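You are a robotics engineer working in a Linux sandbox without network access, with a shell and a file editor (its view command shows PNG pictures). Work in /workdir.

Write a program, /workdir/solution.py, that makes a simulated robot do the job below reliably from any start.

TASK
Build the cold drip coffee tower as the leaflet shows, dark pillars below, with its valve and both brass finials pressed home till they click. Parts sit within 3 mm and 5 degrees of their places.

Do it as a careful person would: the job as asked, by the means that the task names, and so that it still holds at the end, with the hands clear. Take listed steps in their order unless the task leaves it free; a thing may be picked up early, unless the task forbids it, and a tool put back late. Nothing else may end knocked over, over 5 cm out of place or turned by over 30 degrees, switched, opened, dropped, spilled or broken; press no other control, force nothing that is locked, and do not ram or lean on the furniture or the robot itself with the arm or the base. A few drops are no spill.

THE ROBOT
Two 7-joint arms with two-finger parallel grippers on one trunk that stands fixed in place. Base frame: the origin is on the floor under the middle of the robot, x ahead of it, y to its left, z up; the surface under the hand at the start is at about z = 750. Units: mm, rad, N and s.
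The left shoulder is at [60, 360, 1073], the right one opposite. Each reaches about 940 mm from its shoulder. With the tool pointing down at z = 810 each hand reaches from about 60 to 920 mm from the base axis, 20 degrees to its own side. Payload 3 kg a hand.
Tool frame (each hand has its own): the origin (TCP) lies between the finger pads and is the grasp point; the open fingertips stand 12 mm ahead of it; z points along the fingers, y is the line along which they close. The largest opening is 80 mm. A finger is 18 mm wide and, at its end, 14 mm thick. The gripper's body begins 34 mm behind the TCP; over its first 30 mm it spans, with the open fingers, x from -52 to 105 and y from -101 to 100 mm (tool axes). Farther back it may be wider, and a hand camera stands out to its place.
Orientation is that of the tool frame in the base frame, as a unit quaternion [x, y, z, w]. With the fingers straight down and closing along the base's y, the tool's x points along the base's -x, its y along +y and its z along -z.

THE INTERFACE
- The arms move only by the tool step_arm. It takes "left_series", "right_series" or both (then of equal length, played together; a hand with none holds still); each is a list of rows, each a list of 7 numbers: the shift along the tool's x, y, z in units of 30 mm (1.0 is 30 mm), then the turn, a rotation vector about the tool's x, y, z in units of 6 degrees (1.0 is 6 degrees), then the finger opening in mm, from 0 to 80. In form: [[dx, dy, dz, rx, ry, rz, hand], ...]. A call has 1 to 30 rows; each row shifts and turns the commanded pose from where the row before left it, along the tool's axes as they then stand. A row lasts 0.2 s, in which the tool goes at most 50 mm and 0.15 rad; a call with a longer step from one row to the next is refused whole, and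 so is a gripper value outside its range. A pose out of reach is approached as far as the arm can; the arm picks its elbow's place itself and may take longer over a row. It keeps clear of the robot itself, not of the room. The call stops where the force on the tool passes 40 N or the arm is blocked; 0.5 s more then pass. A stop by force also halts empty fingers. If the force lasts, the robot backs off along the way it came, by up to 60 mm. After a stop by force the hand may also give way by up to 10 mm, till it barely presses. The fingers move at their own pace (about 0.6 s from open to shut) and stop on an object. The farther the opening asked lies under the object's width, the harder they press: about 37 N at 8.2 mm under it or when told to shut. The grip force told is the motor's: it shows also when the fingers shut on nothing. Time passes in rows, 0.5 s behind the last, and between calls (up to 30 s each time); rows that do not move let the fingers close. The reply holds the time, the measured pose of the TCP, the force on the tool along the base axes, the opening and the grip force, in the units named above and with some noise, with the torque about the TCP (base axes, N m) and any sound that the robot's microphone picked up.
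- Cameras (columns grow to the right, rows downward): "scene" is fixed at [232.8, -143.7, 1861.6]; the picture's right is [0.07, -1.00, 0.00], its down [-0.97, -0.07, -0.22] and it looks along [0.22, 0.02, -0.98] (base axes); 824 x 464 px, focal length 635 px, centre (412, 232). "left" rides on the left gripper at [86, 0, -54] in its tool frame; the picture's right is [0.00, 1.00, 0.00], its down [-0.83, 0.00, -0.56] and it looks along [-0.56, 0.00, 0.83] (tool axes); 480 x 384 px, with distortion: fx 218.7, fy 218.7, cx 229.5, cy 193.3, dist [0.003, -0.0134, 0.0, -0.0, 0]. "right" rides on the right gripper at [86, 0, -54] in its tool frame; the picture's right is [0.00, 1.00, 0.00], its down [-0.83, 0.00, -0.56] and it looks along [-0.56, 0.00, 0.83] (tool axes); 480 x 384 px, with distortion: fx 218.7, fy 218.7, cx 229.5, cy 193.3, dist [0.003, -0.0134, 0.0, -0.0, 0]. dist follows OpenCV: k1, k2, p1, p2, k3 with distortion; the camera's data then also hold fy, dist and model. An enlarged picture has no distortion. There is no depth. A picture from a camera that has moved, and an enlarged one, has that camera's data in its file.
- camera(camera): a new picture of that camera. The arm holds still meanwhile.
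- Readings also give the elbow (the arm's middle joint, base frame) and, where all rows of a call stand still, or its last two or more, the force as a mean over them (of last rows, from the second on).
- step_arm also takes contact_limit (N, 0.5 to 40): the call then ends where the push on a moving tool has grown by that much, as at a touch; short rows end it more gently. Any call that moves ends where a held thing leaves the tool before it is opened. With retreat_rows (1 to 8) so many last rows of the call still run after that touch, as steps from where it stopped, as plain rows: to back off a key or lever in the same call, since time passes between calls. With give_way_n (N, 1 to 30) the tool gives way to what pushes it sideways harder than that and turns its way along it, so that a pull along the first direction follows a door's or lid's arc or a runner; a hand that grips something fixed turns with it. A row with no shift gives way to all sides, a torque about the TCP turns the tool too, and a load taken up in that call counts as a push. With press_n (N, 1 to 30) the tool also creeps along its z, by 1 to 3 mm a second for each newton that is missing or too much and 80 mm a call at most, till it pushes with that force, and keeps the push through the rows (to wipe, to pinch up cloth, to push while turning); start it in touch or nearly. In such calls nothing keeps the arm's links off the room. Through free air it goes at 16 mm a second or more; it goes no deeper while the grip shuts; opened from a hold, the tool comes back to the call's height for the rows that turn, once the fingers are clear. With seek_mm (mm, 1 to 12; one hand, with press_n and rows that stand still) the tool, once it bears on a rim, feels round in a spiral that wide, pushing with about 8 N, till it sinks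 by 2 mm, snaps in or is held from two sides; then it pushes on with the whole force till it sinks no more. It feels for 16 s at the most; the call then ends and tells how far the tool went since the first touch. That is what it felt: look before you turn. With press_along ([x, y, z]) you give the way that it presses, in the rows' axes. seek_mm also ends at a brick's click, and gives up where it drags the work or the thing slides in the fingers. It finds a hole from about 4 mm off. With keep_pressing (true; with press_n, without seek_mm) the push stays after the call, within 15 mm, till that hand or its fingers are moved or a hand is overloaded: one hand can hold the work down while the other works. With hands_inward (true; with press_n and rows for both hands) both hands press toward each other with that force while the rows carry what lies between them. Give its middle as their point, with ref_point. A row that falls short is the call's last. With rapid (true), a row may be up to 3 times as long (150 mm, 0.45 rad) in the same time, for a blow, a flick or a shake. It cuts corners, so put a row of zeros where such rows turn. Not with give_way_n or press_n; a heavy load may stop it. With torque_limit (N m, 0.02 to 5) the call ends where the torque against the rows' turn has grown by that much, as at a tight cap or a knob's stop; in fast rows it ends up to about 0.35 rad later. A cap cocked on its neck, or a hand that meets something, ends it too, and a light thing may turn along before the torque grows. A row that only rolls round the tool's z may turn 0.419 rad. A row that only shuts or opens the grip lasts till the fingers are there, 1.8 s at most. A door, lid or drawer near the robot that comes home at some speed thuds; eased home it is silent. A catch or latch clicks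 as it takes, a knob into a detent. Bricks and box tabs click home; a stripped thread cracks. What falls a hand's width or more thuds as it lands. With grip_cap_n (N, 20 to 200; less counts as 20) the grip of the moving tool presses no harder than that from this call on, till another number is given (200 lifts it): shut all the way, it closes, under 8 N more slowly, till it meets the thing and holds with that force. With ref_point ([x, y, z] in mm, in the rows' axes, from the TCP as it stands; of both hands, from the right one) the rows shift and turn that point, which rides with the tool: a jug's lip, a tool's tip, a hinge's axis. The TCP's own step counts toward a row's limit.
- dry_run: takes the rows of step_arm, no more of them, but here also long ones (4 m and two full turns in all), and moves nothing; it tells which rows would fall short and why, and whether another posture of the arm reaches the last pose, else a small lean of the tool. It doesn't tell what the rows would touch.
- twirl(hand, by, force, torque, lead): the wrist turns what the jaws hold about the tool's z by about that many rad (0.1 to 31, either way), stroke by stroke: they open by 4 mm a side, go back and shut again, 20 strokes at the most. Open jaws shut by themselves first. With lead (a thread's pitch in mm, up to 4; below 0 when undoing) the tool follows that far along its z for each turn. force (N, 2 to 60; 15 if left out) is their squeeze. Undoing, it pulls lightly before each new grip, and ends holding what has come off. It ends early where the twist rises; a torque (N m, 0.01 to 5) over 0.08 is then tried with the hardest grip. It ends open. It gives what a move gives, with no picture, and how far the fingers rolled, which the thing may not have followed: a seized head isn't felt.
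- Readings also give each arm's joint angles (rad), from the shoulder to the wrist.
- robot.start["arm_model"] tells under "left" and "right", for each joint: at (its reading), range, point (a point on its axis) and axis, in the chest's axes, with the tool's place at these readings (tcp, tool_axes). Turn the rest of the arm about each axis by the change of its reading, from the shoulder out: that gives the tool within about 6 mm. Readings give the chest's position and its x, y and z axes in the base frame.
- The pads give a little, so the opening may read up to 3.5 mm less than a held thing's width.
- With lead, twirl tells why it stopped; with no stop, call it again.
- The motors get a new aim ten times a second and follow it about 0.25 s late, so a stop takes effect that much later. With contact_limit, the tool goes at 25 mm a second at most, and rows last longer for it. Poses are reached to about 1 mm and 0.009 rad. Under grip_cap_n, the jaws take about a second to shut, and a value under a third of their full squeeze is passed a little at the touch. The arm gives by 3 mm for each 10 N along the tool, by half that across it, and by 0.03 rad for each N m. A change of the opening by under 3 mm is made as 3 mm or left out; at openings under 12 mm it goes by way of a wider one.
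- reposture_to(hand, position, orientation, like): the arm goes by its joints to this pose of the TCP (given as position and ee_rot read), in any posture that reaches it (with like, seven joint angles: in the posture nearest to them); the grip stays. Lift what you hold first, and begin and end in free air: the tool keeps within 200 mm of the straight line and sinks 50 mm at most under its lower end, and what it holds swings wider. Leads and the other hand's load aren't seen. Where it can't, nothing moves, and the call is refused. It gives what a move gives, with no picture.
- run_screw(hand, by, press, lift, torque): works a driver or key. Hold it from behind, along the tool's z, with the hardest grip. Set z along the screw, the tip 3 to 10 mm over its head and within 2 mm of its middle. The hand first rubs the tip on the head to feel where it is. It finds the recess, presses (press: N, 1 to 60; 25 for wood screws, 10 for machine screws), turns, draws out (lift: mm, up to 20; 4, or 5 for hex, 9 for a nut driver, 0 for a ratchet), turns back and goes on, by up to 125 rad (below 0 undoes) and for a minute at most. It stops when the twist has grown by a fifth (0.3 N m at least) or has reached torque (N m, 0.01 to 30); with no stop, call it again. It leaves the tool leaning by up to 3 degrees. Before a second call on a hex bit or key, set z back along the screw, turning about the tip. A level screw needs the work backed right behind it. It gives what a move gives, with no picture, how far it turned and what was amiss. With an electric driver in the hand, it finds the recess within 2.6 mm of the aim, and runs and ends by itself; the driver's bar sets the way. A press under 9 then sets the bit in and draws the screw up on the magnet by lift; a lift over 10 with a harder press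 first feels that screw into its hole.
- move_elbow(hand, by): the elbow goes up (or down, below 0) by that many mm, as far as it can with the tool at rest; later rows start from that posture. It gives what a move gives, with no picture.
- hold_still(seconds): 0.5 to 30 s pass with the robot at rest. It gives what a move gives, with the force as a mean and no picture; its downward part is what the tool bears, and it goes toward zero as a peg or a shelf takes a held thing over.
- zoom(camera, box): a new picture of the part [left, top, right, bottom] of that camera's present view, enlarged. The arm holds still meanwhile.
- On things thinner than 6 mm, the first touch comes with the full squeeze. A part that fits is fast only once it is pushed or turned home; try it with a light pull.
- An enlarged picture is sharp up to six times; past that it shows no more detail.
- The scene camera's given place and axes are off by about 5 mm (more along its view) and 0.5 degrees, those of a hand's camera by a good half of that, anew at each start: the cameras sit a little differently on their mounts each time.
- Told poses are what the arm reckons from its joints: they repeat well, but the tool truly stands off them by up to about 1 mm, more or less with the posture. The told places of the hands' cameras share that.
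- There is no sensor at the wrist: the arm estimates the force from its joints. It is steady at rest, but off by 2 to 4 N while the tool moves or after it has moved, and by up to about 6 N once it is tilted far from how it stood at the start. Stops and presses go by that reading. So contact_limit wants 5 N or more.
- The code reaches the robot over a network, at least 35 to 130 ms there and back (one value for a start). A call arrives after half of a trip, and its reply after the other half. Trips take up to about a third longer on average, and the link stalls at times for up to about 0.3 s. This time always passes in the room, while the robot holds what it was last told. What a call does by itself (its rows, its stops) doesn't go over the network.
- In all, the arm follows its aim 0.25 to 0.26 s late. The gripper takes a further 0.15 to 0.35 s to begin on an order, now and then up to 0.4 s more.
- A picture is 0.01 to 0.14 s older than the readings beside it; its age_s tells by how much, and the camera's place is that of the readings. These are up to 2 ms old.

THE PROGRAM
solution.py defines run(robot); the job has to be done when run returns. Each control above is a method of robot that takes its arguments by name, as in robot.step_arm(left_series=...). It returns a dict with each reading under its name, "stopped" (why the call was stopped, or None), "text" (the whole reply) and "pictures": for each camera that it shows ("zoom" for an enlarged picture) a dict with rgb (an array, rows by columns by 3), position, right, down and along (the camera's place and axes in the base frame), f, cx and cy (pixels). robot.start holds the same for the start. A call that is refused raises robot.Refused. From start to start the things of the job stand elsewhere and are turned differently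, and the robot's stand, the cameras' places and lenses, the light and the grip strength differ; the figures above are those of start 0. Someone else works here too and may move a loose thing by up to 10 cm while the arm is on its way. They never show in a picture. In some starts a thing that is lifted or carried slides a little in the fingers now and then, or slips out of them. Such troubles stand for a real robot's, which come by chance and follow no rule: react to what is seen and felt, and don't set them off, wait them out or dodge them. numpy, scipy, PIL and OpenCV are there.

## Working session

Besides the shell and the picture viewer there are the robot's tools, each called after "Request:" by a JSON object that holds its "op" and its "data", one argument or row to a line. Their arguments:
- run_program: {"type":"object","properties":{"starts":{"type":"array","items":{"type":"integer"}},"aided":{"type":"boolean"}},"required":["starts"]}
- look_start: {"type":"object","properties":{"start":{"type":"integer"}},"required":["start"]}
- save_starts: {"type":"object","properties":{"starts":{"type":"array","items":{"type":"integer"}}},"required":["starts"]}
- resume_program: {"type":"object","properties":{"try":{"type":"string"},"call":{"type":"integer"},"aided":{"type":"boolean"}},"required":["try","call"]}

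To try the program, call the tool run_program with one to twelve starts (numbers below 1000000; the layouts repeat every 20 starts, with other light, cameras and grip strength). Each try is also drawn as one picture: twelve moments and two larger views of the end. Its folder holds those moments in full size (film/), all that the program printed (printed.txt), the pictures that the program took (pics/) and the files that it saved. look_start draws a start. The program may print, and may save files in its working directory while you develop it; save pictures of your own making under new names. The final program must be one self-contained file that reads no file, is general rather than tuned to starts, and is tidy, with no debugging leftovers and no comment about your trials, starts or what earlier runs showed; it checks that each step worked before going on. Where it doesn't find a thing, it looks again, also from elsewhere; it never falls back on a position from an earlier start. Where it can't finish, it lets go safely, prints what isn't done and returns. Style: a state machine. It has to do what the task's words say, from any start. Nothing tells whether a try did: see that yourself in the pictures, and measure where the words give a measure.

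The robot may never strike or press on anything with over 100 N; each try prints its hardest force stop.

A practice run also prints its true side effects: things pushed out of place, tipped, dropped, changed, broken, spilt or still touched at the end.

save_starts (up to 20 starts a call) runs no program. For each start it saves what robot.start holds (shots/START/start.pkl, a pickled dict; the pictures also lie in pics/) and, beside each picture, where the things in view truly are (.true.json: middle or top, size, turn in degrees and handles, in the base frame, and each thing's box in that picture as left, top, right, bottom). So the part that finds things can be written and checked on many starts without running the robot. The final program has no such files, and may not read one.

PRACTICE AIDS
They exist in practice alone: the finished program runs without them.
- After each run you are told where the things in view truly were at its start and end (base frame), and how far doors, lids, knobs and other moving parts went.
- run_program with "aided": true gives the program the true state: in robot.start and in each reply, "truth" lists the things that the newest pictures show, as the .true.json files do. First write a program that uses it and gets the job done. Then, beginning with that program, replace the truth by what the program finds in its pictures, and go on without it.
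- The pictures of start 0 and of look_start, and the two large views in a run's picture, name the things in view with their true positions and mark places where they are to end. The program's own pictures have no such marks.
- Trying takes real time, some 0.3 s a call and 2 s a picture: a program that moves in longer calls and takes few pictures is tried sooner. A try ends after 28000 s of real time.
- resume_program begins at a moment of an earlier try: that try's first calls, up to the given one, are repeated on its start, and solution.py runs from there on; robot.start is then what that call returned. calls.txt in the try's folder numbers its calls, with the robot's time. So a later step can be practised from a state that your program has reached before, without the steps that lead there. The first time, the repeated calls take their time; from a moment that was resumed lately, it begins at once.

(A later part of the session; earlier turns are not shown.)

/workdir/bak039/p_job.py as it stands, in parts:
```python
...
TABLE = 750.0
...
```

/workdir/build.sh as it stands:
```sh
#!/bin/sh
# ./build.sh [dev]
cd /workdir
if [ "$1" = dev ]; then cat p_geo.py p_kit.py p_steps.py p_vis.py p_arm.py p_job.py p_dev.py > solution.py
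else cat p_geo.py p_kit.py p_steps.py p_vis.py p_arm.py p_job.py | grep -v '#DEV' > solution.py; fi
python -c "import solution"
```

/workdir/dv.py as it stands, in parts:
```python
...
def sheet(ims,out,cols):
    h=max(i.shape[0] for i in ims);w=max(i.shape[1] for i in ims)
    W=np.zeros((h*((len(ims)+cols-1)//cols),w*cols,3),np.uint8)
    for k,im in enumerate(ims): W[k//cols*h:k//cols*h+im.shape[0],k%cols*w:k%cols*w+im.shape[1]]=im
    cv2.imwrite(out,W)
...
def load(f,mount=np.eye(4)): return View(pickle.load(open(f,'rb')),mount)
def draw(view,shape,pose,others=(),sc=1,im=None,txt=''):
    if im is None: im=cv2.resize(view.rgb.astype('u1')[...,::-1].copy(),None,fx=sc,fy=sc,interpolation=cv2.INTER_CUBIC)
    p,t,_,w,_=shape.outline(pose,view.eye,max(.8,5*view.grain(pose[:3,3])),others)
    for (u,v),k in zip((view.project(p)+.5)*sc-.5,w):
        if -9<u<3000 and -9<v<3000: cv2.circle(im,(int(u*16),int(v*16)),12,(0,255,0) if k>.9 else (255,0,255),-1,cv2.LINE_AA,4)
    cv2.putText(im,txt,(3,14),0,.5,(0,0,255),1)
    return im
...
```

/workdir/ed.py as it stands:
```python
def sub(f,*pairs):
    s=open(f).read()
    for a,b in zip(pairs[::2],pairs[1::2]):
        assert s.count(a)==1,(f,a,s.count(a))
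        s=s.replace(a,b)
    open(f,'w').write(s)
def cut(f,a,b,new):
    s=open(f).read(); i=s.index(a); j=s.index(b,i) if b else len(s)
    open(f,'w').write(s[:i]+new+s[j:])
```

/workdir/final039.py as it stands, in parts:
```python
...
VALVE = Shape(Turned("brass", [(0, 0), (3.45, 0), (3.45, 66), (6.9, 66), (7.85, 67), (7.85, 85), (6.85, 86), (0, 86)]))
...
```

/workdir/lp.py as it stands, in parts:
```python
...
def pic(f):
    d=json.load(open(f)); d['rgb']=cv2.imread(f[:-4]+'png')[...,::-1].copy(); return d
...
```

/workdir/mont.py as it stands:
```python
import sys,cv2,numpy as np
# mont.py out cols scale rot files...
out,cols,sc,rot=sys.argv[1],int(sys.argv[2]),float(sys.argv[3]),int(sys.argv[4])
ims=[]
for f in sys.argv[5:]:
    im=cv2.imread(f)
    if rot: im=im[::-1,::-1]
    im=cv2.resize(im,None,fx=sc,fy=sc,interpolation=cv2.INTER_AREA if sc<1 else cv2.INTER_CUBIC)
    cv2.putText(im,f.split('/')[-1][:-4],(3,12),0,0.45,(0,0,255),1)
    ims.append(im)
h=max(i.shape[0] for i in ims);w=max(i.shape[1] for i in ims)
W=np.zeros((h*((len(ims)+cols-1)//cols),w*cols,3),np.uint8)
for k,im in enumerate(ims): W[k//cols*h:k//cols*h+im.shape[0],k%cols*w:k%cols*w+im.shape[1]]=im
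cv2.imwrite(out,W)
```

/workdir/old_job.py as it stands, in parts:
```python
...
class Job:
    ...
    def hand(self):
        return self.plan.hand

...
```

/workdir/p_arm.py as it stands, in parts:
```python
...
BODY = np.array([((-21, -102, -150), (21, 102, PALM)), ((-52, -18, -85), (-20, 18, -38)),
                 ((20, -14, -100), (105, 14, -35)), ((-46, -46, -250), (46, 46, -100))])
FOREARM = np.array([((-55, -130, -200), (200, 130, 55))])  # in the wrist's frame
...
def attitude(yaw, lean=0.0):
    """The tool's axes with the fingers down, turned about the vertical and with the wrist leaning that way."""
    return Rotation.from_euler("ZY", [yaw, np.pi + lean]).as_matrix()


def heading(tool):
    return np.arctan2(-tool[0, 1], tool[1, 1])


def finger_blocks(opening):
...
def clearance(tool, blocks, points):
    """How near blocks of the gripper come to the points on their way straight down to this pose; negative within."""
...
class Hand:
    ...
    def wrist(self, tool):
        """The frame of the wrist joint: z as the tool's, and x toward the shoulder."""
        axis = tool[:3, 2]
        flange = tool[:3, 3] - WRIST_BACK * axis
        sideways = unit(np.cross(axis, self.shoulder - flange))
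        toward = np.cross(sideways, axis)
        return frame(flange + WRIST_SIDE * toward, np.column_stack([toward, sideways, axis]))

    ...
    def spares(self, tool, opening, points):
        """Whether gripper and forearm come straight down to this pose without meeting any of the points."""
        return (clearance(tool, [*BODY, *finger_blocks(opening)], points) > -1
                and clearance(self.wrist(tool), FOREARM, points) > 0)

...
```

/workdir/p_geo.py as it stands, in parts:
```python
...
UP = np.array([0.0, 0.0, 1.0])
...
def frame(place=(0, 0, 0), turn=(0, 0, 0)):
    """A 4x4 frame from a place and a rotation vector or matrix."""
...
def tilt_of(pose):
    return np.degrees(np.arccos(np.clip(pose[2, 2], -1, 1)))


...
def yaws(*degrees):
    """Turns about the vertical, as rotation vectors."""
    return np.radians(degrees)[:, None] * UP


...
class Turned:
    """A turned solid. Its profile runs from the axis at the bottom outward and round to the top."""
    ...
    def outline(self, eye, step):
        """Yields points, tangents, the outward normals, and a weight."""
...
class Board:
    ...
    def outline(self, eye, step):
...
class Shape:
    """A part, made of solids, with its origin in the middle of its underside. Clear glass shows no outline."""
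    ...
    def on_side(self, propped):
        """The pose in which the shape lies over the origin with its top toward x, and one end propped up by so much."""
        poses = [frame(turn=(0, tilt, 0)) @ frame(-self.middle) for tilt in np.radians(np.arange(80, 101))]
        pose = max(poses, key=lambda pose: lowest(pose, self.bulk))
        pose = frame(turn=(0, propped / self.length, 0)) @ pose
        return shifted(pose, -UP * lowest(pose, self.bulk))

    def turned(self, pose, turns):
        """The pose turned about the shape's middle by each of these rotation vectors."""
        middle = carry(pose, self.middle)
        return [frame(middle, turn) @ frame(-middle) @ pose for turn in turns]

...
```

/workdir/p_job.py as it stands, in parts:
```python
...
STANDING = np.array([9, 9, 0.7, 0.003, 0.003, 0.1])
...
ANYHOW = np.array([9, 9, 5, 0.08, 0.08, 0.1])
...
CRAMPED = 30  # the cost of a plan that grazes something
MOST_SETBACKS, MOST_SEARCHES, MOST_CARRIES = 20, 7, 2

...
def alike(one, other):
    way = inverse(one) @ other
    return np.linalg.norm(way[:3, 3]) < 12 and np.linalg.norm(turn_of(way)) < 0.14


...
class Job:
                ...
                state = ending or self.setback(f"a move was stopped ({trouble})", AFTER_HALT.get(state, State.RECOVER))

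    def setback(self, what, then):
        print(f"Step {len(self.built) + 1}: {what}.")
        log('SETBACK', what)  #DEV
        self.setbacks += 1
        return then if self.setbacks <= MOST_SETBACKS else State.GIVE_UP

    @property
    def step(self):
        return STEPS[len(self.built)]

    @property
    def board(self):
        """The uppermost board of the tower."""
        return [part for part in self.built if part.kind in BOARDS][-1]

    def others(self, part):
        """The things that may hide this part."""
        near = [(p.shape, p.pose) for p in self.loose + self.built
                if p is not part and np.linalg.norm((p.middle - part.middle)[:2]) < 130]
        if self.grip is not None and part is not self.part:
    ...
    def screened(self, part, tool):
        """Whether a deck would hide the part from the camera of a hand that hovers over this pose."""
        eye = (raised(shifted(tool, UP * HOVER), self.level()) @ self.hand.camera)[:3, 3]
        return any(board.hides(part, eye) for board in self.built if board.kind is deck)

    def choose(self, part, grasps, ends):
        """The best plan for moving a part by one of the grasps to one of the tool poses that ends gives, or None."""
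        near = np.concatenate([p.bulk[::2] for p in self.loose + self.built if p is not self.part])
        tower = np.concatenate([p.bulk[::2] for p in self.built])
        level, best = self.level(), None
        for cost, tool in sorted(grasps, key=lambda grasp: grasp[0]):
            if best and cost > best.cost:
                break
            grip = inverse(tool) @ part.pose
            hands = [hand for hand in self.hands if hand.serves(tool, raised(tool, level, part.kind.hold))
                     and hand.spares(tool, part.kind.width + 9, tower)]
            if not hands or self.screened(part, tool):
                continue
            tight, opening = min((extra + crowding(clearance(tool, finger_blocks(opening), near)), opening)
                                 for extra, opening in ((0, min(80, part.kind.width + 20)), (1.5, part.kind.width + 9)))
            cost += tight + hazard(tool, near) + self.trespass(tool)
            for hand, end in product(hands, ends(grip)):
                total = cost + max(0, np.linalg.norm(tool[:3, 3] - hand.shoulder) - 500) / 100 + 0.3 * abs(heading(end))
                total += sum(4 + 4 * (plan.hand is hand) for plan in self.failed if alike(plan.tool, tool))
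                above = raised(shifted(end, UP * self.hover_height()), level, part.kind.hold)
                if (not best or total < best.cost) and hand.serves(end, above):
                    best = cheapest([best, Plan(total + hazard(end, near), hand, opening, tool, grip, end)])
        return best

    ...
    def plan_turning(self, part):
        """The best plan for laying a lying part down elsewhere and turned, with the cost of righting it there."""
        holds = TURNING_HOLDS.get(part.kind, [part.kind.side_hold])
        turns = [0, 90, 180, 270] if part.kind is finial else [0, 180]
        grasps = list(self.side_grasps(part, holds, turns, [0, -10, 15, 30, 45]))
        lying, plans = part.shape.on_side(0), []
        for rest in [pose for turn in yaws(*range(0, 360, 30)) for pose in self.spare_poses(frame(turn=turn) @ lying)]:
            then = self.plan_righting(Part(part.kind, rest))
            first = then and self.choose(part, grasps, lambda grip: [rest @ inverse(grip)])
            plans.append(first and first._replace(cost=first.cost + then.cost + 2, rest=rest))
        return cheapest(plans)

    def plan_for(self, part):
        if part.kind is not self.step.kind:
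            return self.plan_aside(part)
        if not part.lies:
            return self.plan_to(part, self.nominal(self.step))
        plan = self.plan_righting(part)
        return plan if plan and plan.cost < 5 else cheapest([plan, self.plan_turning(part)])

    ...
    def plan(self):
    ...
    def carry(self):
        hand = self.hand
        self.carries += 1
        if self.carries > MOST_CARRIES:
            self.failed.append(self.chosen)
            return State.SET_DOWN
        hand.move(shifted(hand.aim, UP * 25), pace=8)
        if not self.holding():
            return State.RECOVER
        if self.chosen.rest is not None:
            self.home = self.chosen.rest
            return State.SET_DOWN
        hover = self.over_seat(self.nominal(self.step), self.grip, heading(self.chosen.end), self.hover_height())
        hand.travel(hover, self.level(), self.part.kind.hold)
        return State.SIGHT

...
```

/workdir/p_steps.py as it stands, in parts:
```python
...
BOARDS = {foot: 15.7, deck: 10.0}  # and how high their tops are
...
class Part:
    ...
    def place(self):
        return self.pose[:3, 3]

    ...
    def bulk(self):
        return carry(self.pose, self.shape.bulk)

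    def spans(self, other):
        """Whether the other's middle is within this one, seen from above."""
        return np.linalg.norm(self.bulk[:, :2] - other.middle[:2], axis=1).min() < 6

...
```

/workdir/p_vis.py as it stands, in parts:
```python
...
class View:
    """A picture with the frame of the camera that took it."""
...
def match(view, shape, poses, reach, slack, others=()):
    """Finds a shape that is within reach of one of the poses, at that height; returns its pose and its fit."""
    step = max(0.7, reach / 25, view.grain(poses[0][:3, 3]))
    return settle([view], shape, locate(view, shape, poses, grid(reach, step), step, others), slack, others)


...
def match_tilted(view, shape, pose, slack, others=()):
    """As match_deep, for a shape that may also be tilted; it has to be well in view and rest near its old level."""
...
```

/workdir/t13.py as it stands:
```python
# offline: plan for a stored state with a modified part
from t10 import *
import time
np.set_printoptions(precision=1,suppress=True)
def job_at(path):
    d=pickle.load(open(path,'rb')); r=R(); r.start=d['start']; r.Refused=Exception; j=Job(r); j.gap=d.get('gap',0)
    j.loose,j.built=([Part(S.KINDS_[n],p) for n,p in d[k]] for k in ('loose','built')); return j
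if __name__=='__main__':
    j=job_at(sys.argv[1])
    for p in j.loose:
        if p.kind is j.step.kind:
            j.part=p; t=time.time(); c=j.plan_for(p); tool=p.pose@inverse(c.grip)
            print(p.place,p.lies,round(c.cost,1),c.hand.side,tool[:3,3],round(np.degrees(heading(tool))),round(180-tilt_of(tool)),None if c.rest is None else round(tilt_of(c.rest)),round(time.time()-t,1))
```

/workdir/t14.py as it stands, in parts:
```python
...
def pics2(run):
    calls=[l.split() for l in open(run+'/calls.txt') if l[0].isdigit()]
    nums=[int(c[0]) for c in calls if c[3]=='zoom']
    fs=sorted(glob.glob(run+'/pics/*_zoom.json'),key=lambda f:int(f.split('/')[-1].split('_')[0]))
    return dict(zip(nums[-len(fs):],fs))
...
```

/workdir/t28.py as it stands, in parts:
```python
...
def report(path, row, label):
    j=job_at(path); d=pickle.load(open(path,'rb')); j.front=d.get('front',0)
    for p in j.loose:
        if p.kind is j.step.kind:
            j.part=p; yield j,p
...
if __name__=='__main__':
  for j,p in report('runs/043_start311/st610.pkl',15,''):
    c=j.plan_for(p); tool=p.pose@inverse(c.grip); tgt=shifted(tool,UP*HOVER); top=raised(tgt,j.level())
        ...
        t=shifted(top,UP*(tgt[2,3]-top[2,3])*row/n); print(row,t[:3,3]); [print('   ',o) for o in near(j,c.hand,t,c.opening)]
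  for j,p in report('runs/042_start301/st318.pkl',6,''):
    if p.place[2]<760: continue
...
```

```bash
cd /workdir && mkdir -p bak044 && cp p_*.py bak044/ && python - <<'EOF'
from ed import *
sub('p_steps.py','''    def spans(self, other):''','''    @property
    def edges(self):
        """Points along the edges that show from above."""
        return self.shape.outline(self.pose, self.middle + 1000 * UP, 2)[0]

    def spans(self, other):''')
sub('p_arm.py','''        return (clearance(tool, [*BODY, *finger_blocks(opening)], points) > -1
                and clearance(self.wrist(tool), FOREARM, points) > 0)''','''        return min(clearance(tool, [*BODY, *finger_blocks(opening)], points),
                   clearance(self.wrist(tool), FOREARM, points)) > 2''')
sub('p_job.py','''        tower = np.concatenate([p.bulk[::2] for p in self.built])
        level, best = self.level(), None''','''        tower = np.concatenate([p.edges if p.kind in BOARDS else p.bulk[::2] for p in self.built])
        tower = tower[tower[:, 2] > TABLE + BOARDS[foot] + 3]
        level, best = self.level(), None''',
'''            if not hands or self.screened(part, tool):
                continue''','''            failed = [plan.hand for plan in self.failed if alike(plan.tool, tool)]
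            if not hands or len(failed) >= MOST_TRIES or self.screened(part, tool):
                continue''',
'''                total += sum(4 + 4 * (plan.hand is hand) for plan in self.failed if alike(plan.tool, tool))
''','''                total += 4 * (len(failed) + failed.count(hand))
''',
'MOST_SETBACKS, MOST_SEARCHES, MOST_CARRIES = 20, 7, 2','MOST_SETBACKS, MOST_SEARCHES, MOST_TRIES = 20, 7, 2',
'if self.carries > MOST_CARRIES:','if self.carries > MOST_TRIES:')
EOF
./build.sh dev; cat > t29.py <<'EOF'
from t28 import *
import time
for j,p in report('runs/042_start301/st318.pkl',6,''):
    if p.place[2]<760: continue
    tower = np.concatenate([q.edges if q.kind in BOARDS else q.bulk[::2] for q in j.built]); tower=tower[tower[:,2]>768.7]
    for h,yaw,lean in ((1,-45,-10),(1,150,40),(1,150,50),(1,135,50),(1,180,50)):
        tool=frame(p.place+UP*70,attitude(np.radians(yaw),np.radians(lean)))
        print(h,yaw,lean,[round(clearance(tool,b,tower),1) for b in (BODY,finger_blocks(31),finger_blocks(42))])
    for k in range(4):
        t=time.time(); c=j.plan_for(p)
        if not c: print(None); break
        print(round(c.cost,1),c.hand.side,c.opening,round(np.degrees(heading(c.tool))),round(180-tilt_of(c.tool)),[round(clearance(c.tool,b,tower),1) for b in (BODY,finger_blocks(c.opening))],round(time.time()-t,1)); j.failed.append(c)
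for j,p in report('runs/043_start311/st610.pkl',6,''):
    tower = np.concatenate([q.edges if q.kind in BOARDS else q.bulk[::2] for q in j.built]); tower=tower[tower[:,2]>768.7]
    for k in range(3):
        t=time.time(); c=j.plan_for(p)
        if not c: print(None); break
        print(round(c.cost,1),c.hand.side,c.opening,round(np.degrees(heading(c.tool))),round(180-tilt_of(c.tool)),[round(clearance(c.tool,b,tower),1) for b in (BODY,finger_blocks(c.opening))],round(time.time()-t,1)); j.failed.append(c)
EOF
python t29.py
```

```text
1 -45 -10 [np.float64(2.7), np.float64(-0.6), np.float64(-1.6)]
1 150 40 [np.float64(1.0), np.float64(4.3), np.float64(4.2)]
1 150 50 [np.float64(7.1), np.float64(5.3), np.float64(5.2)]
1 135 50 [np.float64(15.5), np.float64(0.9), np.float64(-1.2)]
1 180 50 [np.float64(3.8), np.float64(9.8), np.float64(9.2)]
18.6 right 42 150 50 [np.float64(7.3), np.float64(6.9)] 5.0
19.5 right 42 135 50 [np.float64(15.6), np.float64(0.5)] 5.3
19.5 right 42 180 50 [np.float64(5.1), np.float64(10.8)] 5.3
19.8 right 42 165 50 [np.float64(4.2), np.float64(12.5)] 5.2
None
```

```bash
cd /workdir && python - <<'EOF'
from ed import *
sub('p_job.py','[0, -10, 15, 30, 45]','[0, -10, -20, 15, 30, 45]')
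sub('p_job.py','and hand.spares(tool, part.kind.width + 9, tower)]','and hand.spares(tool, min(80, part.kind.width + 20), tower)]') if 0 else 0
EOF
./build.sh dev; python t29.py | tail -4; cat resume.txt; cat mk.py
```

```text
19.8 right 42 165 50 [np.float64(4.2), np.float64(12.5)] 5.3
74.5 left 35.7 -61 20 [np.float64(4.0), np.float64(23.7)] 27.2
82.5 left 35.7 -61 20 [np.float64(4.0), np.float64(23.7)] 27.4
None
/workdir/v/st307.pkl 468.0
/workdir/v/st150.pkl 232.3
/workdir/v/st595.pkl 1038.2
/workdir/v/st558.pkl 992.4
/workdir/v/st490.pkl 808.8
# state just after a staged drop -> stNNN.pkl
from t14 import *
import re,os
def state(run,k=-1):
    L=open(run+'/log.txt').read().split('\n'); i=[i for i,l in enumerate(L) if 'HOOK drop' in l][k]
    n=int(re.match(r'\[(\d+)',L[i]).group(1)); m=re.search(r'drop (.*?) \[(.*?)\]',L[i]); kind=m.group(1); at=np.array(m.group(2).split(),float)
    sts=sorted(int(f[-7:-4]) for f in glob.glob(run+'/st???.pkl')); d=pickle.load(open(f'{run}/st{max(s for s in sts if s<n):03d}.pkl','rb'))
    first=[pickle.load(open(f'{run}/st{s:03d}.pkl','rb')) for s in sts[:2]][1]; d['front']=min(p[0,3] for _,p in first['loose'])-60
    after=pickle.load(open(f'{run}/st{min(s for s in sts if s>n):03d}.pkl','rb'))
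    d['loose']=[(a,p) for a,p in d['loose'] if any(np.linalg.norm((p-q)[:3,3])<5 for _,q in after['loose'])]; d['built']=after['built']
    d['lead']=np.array([*at[:2],750.]); d['missed']=[(kind,frame(at))]
    f=f'/workdir/v/st{n+1:03d}.pkl'; pickle.dump(d,open(f,'wb')); return f,n+1,d
def job(run,k=-1):
    f,n,d=state(run,k); j=job_at(f); j.front=d['front']; j.gap=d['gap']; j.missed=[Part(S.KINDS_[a],p) for a,p in d['missed']]
    for h,v in zip(j.hands,d['hands']): h.mount=v[2]
    return j,n,d
if __name__=='__main__':
    out=open('resume.txt','w')
    for a in sys.argv[1:]:
        run,k=(a+':-1').split(':')[:2]; f,n,d=state(run,int(k)); t=[l.split()[1] for l in open(run+'/calls.txt') if l.split()[0]==str(n)][0]
        print(f,t,file=out); print(run,n,t)
```

Request:
{"op": "resume_program", "data": {
  "try": "041_start311",
  "call": 595,
  "aided": true
}}

```text
start 311: the program ran to its end; ended at 2800 s after 527 calls; force stops 0; side effects: none; picture: runs/045_start311/film.png
truly, at the start (base frame, mm): drip tower foot middle [506.0, 96.0, 766.0], turned -89.0 degrees; tower deck middle [463.0, 478.0, 766.0], turned -90.0 degrees; tower deck middle [379.0, 478.0, 766.0], turned -90.0 degrees; long dark pillar middle [467.0, 362.0, 812.0], turned -90.0 degrees; long dark pillar middle [467.0, 298.0, 812.0], turned -90.0 degrees; short pale pillar middle [401.0, 362.0, 802.0], turned -90.0 degrees; short pale pillar middle [401.0, 298.0, 802.0], turned -90.0 degrees; white drip spreader middle [327.0, 302.0, 762.0], turned -90.0 degrees; glass carafe middle [436.0, -85.0, 786.0], turned -90.0 degrees; black drip catcher middle [332.0, -85.0, 762.0], turned -90.0 degrees; glass brew cylinder middle [437.0, -185.0, 782.0], turned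 -90.0 degrees; steel coffee filter middle [333.0, -185.0, 778.0], turned -90.0 degrees; glass water tank middle [437.0, -289.0, 785.0], turned -90.0 degrees; wooden tank cover middle [333.0, -289.0, 765.0], turned -90.0 degrees; brass finial middle [313.0, 528.0, 767.0], turned -90.0 degrees; brass finial middle [313.0, 466.0, 767.0], turned -90.0 degrees
truly, at the end (base frame, mm): drip tower foot middle [506.0, 96.0, 766.0], turned -89.0 degrees; tower deck middle [506.0, 95.0, 863.0], turned -89.0 degrees; tower deck middle [506.0, 95.0, 945.0], turned -89.0 degrees; long dark pillar middle [507.0, 34.0, 824.0], turned -90.0 degrees; long dark pillar middle [506.0, 158.0, 824.0], turned -68.0 degrees; short pale pillar middle [507.0, 33.0, 916.0], turned -92.0 degrees; short pale pillar middle [505.0, 157.0, 916.0], turned -117.0 degrees; white drip spreader middle [505.0, 95.0, 920.0], turned -135.0 degrees; glass carafe middle [506.0, 96.0, 798.0], turned -90.0 degrees; black drip catcher middle [506.0, 96.0, 831.0], turned -138.0 degrees; glass brew cylinder middle [506.0, 96.0, 882.0], turned -93.0 degrees; steel coffee filter middle [505.0, 95.0, 894.0], turned -89.0 degrees; glass water tank middle [506.0, 95.0, 967.0], turned -87.0 degrees; wooden tank cover middle [333.0, -289.0, 765.0], turned -90.0 degrees; brass finial middle [507.0, 33.0, 963.0], turned -112.0 degrees; brass finial middle [505.0, 157.0, 963.0], turned -123.0 degrees
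Step 16: the valve is not where it was.
Step 16: the valve is not where it was.
Step 16: the valve seems to be out of reach.
Step 16: the valve seems to be out of reach.
Step 16: the valve seems to be out of reach.
Step 16: the valve seems to be out of reach.
Step 16: the valve seems to be out of reach.
Not done: valve, tank cover.
```

Request:
{"op": "resume_program", "data": {
  "try": "041_start308",
  "call": 150,
  "aided": true
}}

```text
start 308: the program ran to its end; ended at 745 s after 365 calls; force stops 0; side effects: none; picture: runs/046_start308/film.png
truly, at the start (base frame, mm): drip tower foot middle [506.0, -2.0, 766.0], turned -112.0 degrees; tower deck middle [463.0, 378.0, 766.0], turned -90.0 degrees; tower deck middle [379.0, 378.0, 766.0], turned -90.0 degrees; long dark pillar middle [467.0, 262.0, 812.0], turned -90.0 degrees; long dark pillar middle [467.0, 198.0, 812.0], turned -90.0 degrees; short pale pillar middle [401.0, 262.0, 802.0], turned -90.0 degrees; short pale pillar middle [401.0, 198.0, 802.0], turned -90.0 degrees; white drip spreader middle [327.0, 202.0, 762.0], turned -90.0 degrees; glass carafe middle [434.0, -239.0, 786.0], turned -92.0 degrees; black drip catcher middle [330.0, -236.0, 762.0], turned -92.0 degrees; glass brew cylinder middle [431.0, -339.0, 782.0], turned -92.0 degrees; steel coffee filter middle [327.0, -336.0, 778.0], turned -92.0 degrees; glass water tank middle [428.0, -443.0, 785.0], turned -92.0 degrees; wooden tank cover middle [324.0, -440.0, 765.0], turned -92.0 degrees; brass finial middle [313.0, 428.0, 767.0], turned -90.0 degrees; brass finial middle [313.0, 366.0, 767.0], turned -90.0 degrees
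truly, at the end (base frame, mm): drip tower foot middle [506.0, -2.0, 766.0], turned -112.0 degrees; tower deck middle [507.0, -2.0, 863.0], turned -112.0 degrees; tower deck middle [506.0, -1.0, 945.0], turned -112.0 degrees; long dark pillar middle [483.0, -59.0, 824.0], turned -93.0 degrees; long dark pillar middle [529.0, 56.0, 824.0], turned -61.0 degrees; short pale pillar middle [483.0, -59.0, 916.0], turned -93.0 degrees; white drip spreader middle [507.0, -1.0, 920.0], turned -138.0 degrees; glass carafe middle [506.0, -1.0, 798.0], turned -88.0 degrees; black drip catcher middle [505.0, -1.0, 831.0], turned -121.0 degrees; glass brew cylinder middle [507.0, -2.0, 882.0], turned -92.0 degrees; steel coffee filter middle [507.0, -1.0, 894.0], turned -97.0 degrees; glass water tank middle [505.0, -1.0, 967.0], turned -92.0 degrees; wooden tank cover middle [505.0, -1.0, 1002.0], turned -92.0 degrees; brass finial middle [483.0, -59.0, 963.0], turned -87.0 degrees; brass finial middle [529.0, 56.0, 963.0], turned -116.0 degrees; brass drip valve middle [505.0, -1.0, 982.0], turned -88.0 degrees
The tower is built.
```

```bash
cd /workdir; cut -c1-220 runs/045*/log.txt | head -50; echo; cut -c1-200 runs/046*/log.txt | head -24
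```

```text
[605]   found valve 0.75 [441.79 202.25 775.32]
[605] joints [0.49 0.13] [0.36 0.53]
[607] hover 0.64 [ 0.31  1.82 -0.42] 0.64 92.02 exp 1.00
[607] == valve left -61.12 112.02 -90.00 cost 74.23 [353.99 136.69 760.26]
[607] room valve [(69, 'valve')]
[610] hover 0.42 [ 2.51 -4.45 -0.78] 0.42 92.04 exp 1.00
[611] SETBACK the valve is not where it was
[653]   found valve 0.77 [440.59 202.07 775.32]
[653] joints [1.54 1.07] [0.5  0.53]
[655] hover 0.63 [ 0.47  1.84 -0.27] 0.63 92.01 exp 1.00
[655] == valve left -61.21 112.01 -90.00 cost 82.03 [353.99 136.69 760.28]
[655] room valve [(77, 'valve')]
[658] hover 0.49 [ 3.41 -4.62 -0.65] 0.49 91.98 exp 1.00
[659] SETBACK the valve is not where it was
[701]   found valve 0.68 [440.85 202.22 775.32]
[701] joints [1.44 0.98] [0.49 0.53]
[702] SETBACK the valve seems to be out of reach
[765]   found valve 0.63 [444.87 191.4  775.32]
[765] joints [0.55 0.45] [0.52 0.52]
[766] SETBACK the valve seems to be out of reach
[894]   found valve 0.57 [446.01 204.99 768.04]
[894] joints [0.54 0.43] [0.54 0.53]
[895] SETBACK the valve seems to be out of reach
[991]   found valve 0.62 [459.6  184.63 754.  ]
[991] joints [0.49 0.41] [0.52 0.53]
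[992] SETBACK the valve seems to be out of reach
[1120]   found valve 0.57 [462.39 178.65 764.86]
[1120] joints [0.46 0.43] [0.54 0.54]
[1121] SETBACK the valve seems to be out of reach

[160]   found dark pillar 0.89 [476.45  69.7  766.61]
[160] joints [0.97 0.01] [0.13 0.35]
[162] hover 0.94 [ 0.09 -0.13  0.23] 0.94 0.05 exp 1.00
[162] == dark pillar left 0.00 0.00 -0.00
[165] hover 0.93 [-0.4   0.18  0.23] 0.93 0.05 exp 1.00
[167] both 0.94 [0.03 0.1  0.46] 0.94 [0.06 0.1  0.75] 0.39
[169] low 0.96 [ 0.24  0.08 -0.48] err [-0.78  0.57  0.9 ]
[170] width 19.80 22 [ 0.2 -1.2  1.1]
[173] held 0.96 [-0.15  0.5   0.4 ] [-0.13  0.59  0.  ] 19.80
[174] board 0.84 [ 0.19 -0.2   0.02] -0.20
[178]  rim [0. 0.] [-0.18  0.29 12.4 ] [-1.  -0.2  0.5] 
[179]  at 3 [0.22 0.69 3.4 ] [-0.7 -1.4  1.2] 
[180]  at -3 [ 0.52  0.27 -0.2 ] [-1.5  1.1  5.9] 
[184] check 0.95 [ 0.76  0.29 -0.33] 0.26
[184] joints [0.92 0.22] [0.13 0.35]
[186] hover 0.97 [-0.11 -0.02  0.57] 0.97 0.14 exp 1.00
[186] == deck left 0.04 0.00 -21.99
[189] hover 0.98 [-0.04  0.16 -0.23] 0.98 0.13 exp 1.00
[191] both 0.93 [-0.08 -0.11  0.49] 0.93 [-0.15 -0.13  0.56] 0.46
[193] low 0.98 [ 0.35 -0.05 -0.2 ] err [-0.72 -0.1   0.23]
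[194] width 53.60 56.30 [ 0.4 -0.7  1.2]
[197] held 0.94 [0.56 1.19 0.2 ] [-0.04  0.04 -0.61] 53.60
[198] board 0.90 [-0.65  0.06  0.08] 0.14
[199] guide 0.97 [ 0.25  0.34 -0.02] [ 0.56  0.38 -0.02]
```

View /workdir/runs/046_start308/film.png

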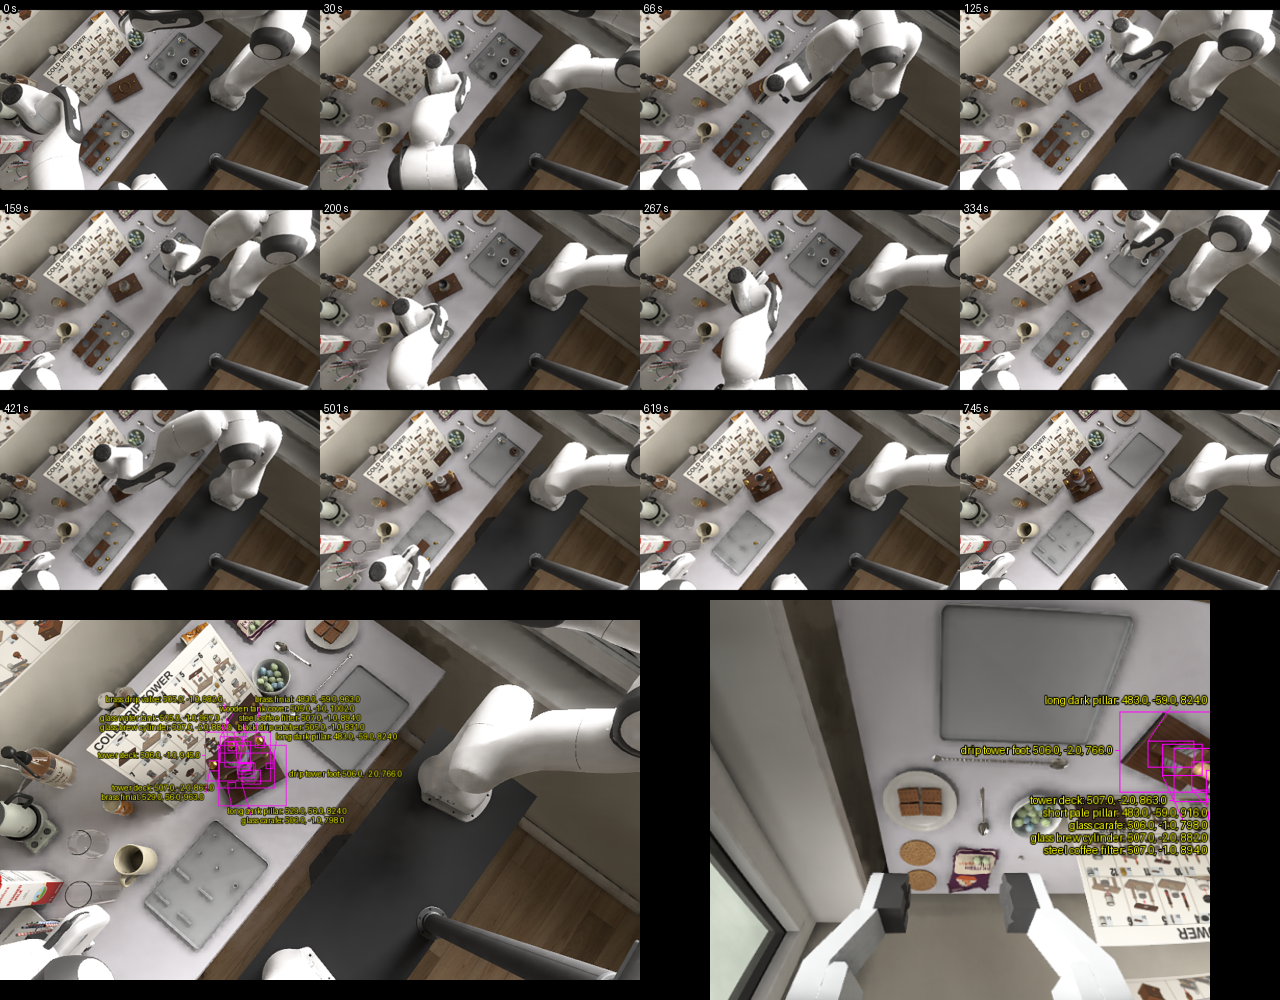

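```bash
cd /workdir && python mont.py v/m.png 2 1.3 0 runs/045_start311/o607.jpg runs/045_start311/o610.jpg runs/045_start311/o655.jpg runs/045_start311/o658.jpg
```

```text
(no output)
```

View /workdir/v/m.png

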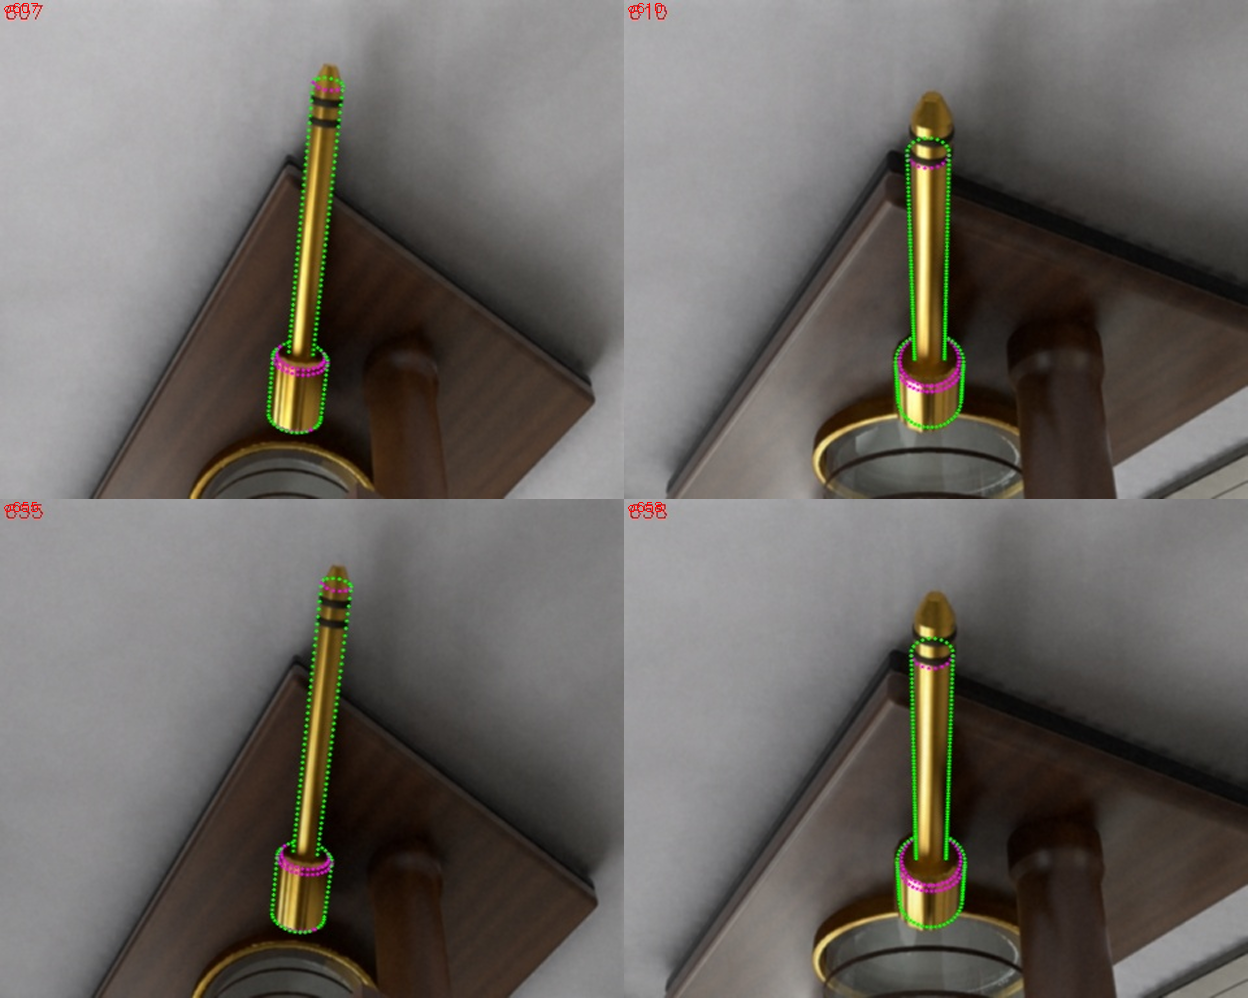

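```bash
cd /workdir && ls runs/045_start311/pics | head -4; ls runs/045_start311/pics | wc -l; ls runs/043_start311/pics | sed -n '1p;$p'; cat lp.py t14.py | head -60; ls runs/045_start311/*.jpg | tr '\n' ' '
```

```text
1000_zoom.json
1000_zoom.png
1001_zoom.json
1001_zoom.png
872
642_zoom.json
938_zoom.png
# load the pictures of a run by the dev call number
import json,glob,cv2,numpy as np,pickle
import solution as S
from solution import *
def pics(run):
    calls=[l.split() for l in open(run+'/calls.txt') if l[0].isdigit()]
    nums=[int(c[0]) for c in calls if c[3]=='zoom']
    fs=sorted(glob.glob(run+'/pics/*_zoom.json'),key=lambda f:int(f.split('/')[-1].split('_')[0]))
    assert len(fs)==len(nums),(len(fs),len(nums))
    return dict(zip(nums,fs))
def pic(f):
    d=json.load(open(f)); d['rgb']=cv2.imread(f[:-4]+'png')[...,::-1].copy(); return d
def draw(view,shape,pose,others=(),txt=''):
    im=view.rgb.astype('u1')[...,::-1].copy()
    p,t,_,w,_=shape.outline(pose,view.eye,max(.8,5*view.grain(pose[:3,3])),others)
    for (u,v),k in zip(view.project(p),w):
        if -9<u<3000 and -9<v<3000: cv2.circle(im,(int(u*16),int(v*16)),12,(0,255,0) if k>.9 else (255,0,255),-1,cv2.LINE_AA,4)
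    im=im[::-1,::-1].copy(); cv2.putText(im,txt,(3,14),0,.5,(0,0,255),1)
    return im
def sheet(ims,cols,out='v/a.png',sc=1):
    h=max(i.shape[0] for i in ims);w=max(i.shape[1] for i in ims)
    W=np.zeros((h*((len(ims)+cols-1)//cols),w*cols,3),np.uint8)
    for k,im in enumerate(ims): W[k//cols*h:k//cols*h+im.shape[0],k%cols*w:k%cols*w+im.shape[1]]=im
    cv2.imwrite(out,cv2.resize(W,None,fx=sc,fy=sc,interpolation=cv2.INTER_AREA))
from lp import *
from t13 import job_at
import sys
np.set_printoptions(precision=2,suppress=True)
def pics2(run):
    calls=[l.split() for l in open(run+'/calls.txt') if l[0].isdigit()]
    nums=[int(c[0]) for c in calls if c[3]=='zoom']
    fs=sorted(glob.glob(run+'/pics/*_zoom.json'),key=lambda f:int(f.split('/')[-1].split('_')[0]))
    return dict(zip(nums[-len(fs):],fs))
def pan(run,n,mount):
    P=pics2(run); return View(stitch([pic(P[k]) for k in range(n-8,n+1)]),mount)
if __name__=='__main__':
    run='runs/029_start25'; d=pickle.load(open(run+'/st406.pkl','rb')); j=job_at(run+'/st406.pkl')
    t=[p for p in j.loose if p.kind is tank][0]; j.loose.remove(t); j.missed=[t]; ims=[]
    for n,spot in ((433,(560,-375,750)),(455,(560,-375,750)),(479,(450,-360,750)),(501,(450,-360,750))):
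        v=pan(run,n,d['hands'][1][2])
        s=sorted(j.sightings(v,[tank],np.array(spot,float),160),key=lambda s:-s[0])[:3]
        for m,p in s: print(n,round(m,2),p.middle,round(tilt_of(p.pose)),round(likeness(v,TANK,p.pose),2),p.pose[:3,2])
        p=s[0][1]; im=draw(v,TANK,p.pose); u,w=(v.size-v.project(np.array([*spot[:2],785.]))).astype(int); ims.append(cv2.resize(im[w-120:w+120,u-120:u+120],None,fx=2,fy=2))
    sheet(ims,4)
runs/045_start311/o607.jpg runs/045_start311/o610.jpg runs/045_start311/o655.jpg runs/045_start311/o658.jpg runs/045_start311/pan1003.jpg runs/045_start311/pan1013.jpg runs/045_start311/pan1024.jpg runs/045_start311/pan1035.jpg runs/045_start311/pan1045.jpg runs/045_start311/pan1056.jpg runs/045_start311/pan1067.jpg runs/045_start311/pan1077.jpg runs/045_start311/pan1088.jpg runs/045_start311/pan1099.jpg runs/045_start311/pan1109.jpg runs/045_start311/pan1120.jpg runs/045_start311/pan605.jpg runs/045_start311/pan621.jpg runs/045_start311/pan631.jpg runs/045_start311/pan642.jpg runs/045_start311/pan653.jpg runs/045_start311/pan669.jpg runs/045_start311/pan679.jpg runs/045_start311/pan690.jpg runs/045_start311/pan701.jpg runs/045_start311/pan712.jpg runs/045_start311/pan722.jpg runs/045_start311/pan733.jpg runs/045_start311/pan744.jpg runs/045_start311/pan754.jpg runs/045_start311/pan765.jpg runs/045_start311/pan777.jpg runs/045_start311/pan787.jpg runs/045_start311/pan798.jpg runs/045_start311/pan809.jpg runs/045_start311/pan819.jpg runs/045_start311/pan830.jpg runs/045_start311/pan841.jpg runs/045_start311/pan851.jpg runs/045_start311/pan862.jpg runs/045_start311/pan873.jpg runs/045_start311/pan883.jpg runs/045_start311/pan894.jpg runs/045_start311/pan906.jpg runs/045_start311/pan916.jpg runs/045_start311/pan927.jpg runs/045_start311/pan938.jpg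 runs/045_start311/pan948.jpg runs/045_start311/pan959.jpg runs/045_start311/pan970.jpg runs/045_start311/pan980.jpg runs/045_start311/pan991.jpg 
```

```bash
cd /workdir && grep -n -A14 "== valve" runs/046*/log.txt | cut -c1-160; cat > t30.py <<'EOF'
from t14 import *
run='runs/043_start311'; P=pics2(run); print(sorted(P)[:12])
j=job_at(run+'/st610.pkl'); d=pickle.load(open(run+'/st610.pkl','rb')); p=[q for q in j.loose if q.kind is valve][0]
NEW=Shape(Turned("brass", [(0, 0), (1.7, 0), (3.45, 4.5), (3.45, 66), (6.9, 66), (7.85, 67), (7.85, 85), (6.85, 86), (0, 86)]))
ims=[]
for n in (657,672):
    v=View(pic(P[n]),d['hands'][0][2]); oth=[(b.shape,b.pose) for b in j.built]
    for sh in (VALVE,NEW):
        pose,fit=match(v,sh,sh.turned(p.pose,yaws(-6,-3,0,3,6)),20,STANDING,oth)
        a,b=match_tilted(v,sh,pose,ANYHOW,oth)
        print(n,round(fit,2),pose[:3,3],round(tilt_of(pose),1),round(b,2),a[:3,3],round(tilt_of(a),1)); ims.append(draw(v,sh,a,oth))
sheet(ims,2,sc=1.3)
for sh in (VALVE,NEW):
    print([ (round(tilt_of(sh.on_side(k)),1), sh.on_side(k)[:3,3]) for k in (0,-9,9)])
EOF
python t30.py
```

```text
172:[457] == valve left -0.00 15.00 -0.00
173-[460] hover 0.94 [0.6  0.26 0.39] 0.94 0.19 exp 1.00
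174-[462] both 0.91 [-0.24 -0.05  0.57] 0.91 [-0.17 -0.04  0.96] 0.33
175-[464] low 0.88 [-0.23  0.14  0.28] err [-0.07 -0.45  0.06]
176-[465] width 15.00 15.70 [0.4 0.  0.5]
177-[468] held 0.96 [-0.47 -0.44 -0.64] [ 0.32 -0.63  0.09] 15.00
178-[469] board 0.92 [-0.94 -0.1   0.3 ] 0.17
179-[470] guide 0.97 [ 0.02 -0.19 -0.04] [-0.46  0.55 -0.04]
180-[474]  rim [0. 0.] [ 0.19 -0.28 10.62] [-0.8 -0.1  3.9] 
181-[475]  at 3 [ 0.79 -0.16  5.82] [-0.9 -0.7  7.3] 
182-[476]  at -3 [ 1.45 -0.6   5.02] [-1.3 -0.1  0. ] STOP
183-[478]  pressed 16 [-0.01  0.2   5.22] [-0.2 -0.5 -1.5] False
184-[480]  pressed 22 [-0.11  0.4   4.12] [-0.3 -0.7 -0.7] False
185-[481]    TEXT heard: snap [[508.2, -1.8, 1018.7]]
186-[482]  pressed 30 [-0.31  0.34 -0.48] [ 0.4 -1.2 -2.8] True
[597, 598, 599, 600, 601, 602, 603, 604, 605, 607, 612, 617]
657 0.57 [445.71 206.62 774.39] 92.1 0.63 [446.91 204.27 765.68] 89.4
657 0.53 [445.63 206.55 774.39] 92.1 0.67 [445.39 207.28 765.23] 83.5
672 0.62 [445.87 206.22 774.4 ] 92.1 0.65 [446.23 205.51 762.81] 84.0
672 0.59 [445.81 206.08 774.28] 92.1 0.73 [445.57 206.84 765.08] 83.5
[(np.float64(86.0), array([-42.68,   0.  ,   3.18])), (np.float64(80.0), array([-42.13,   0.  ,   2.92])), (np.float64(92.0), array([-42.76,   0.  ,  10.46]))]
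[(np.float64(86.0), array([-44.75,   0.  ,   2.87])), (np.float64(79.8), array([-44.16,   0.  ,   2.13])), (np.float64(92.2), array([-44.83,   0.  ,  10.69]))]
```

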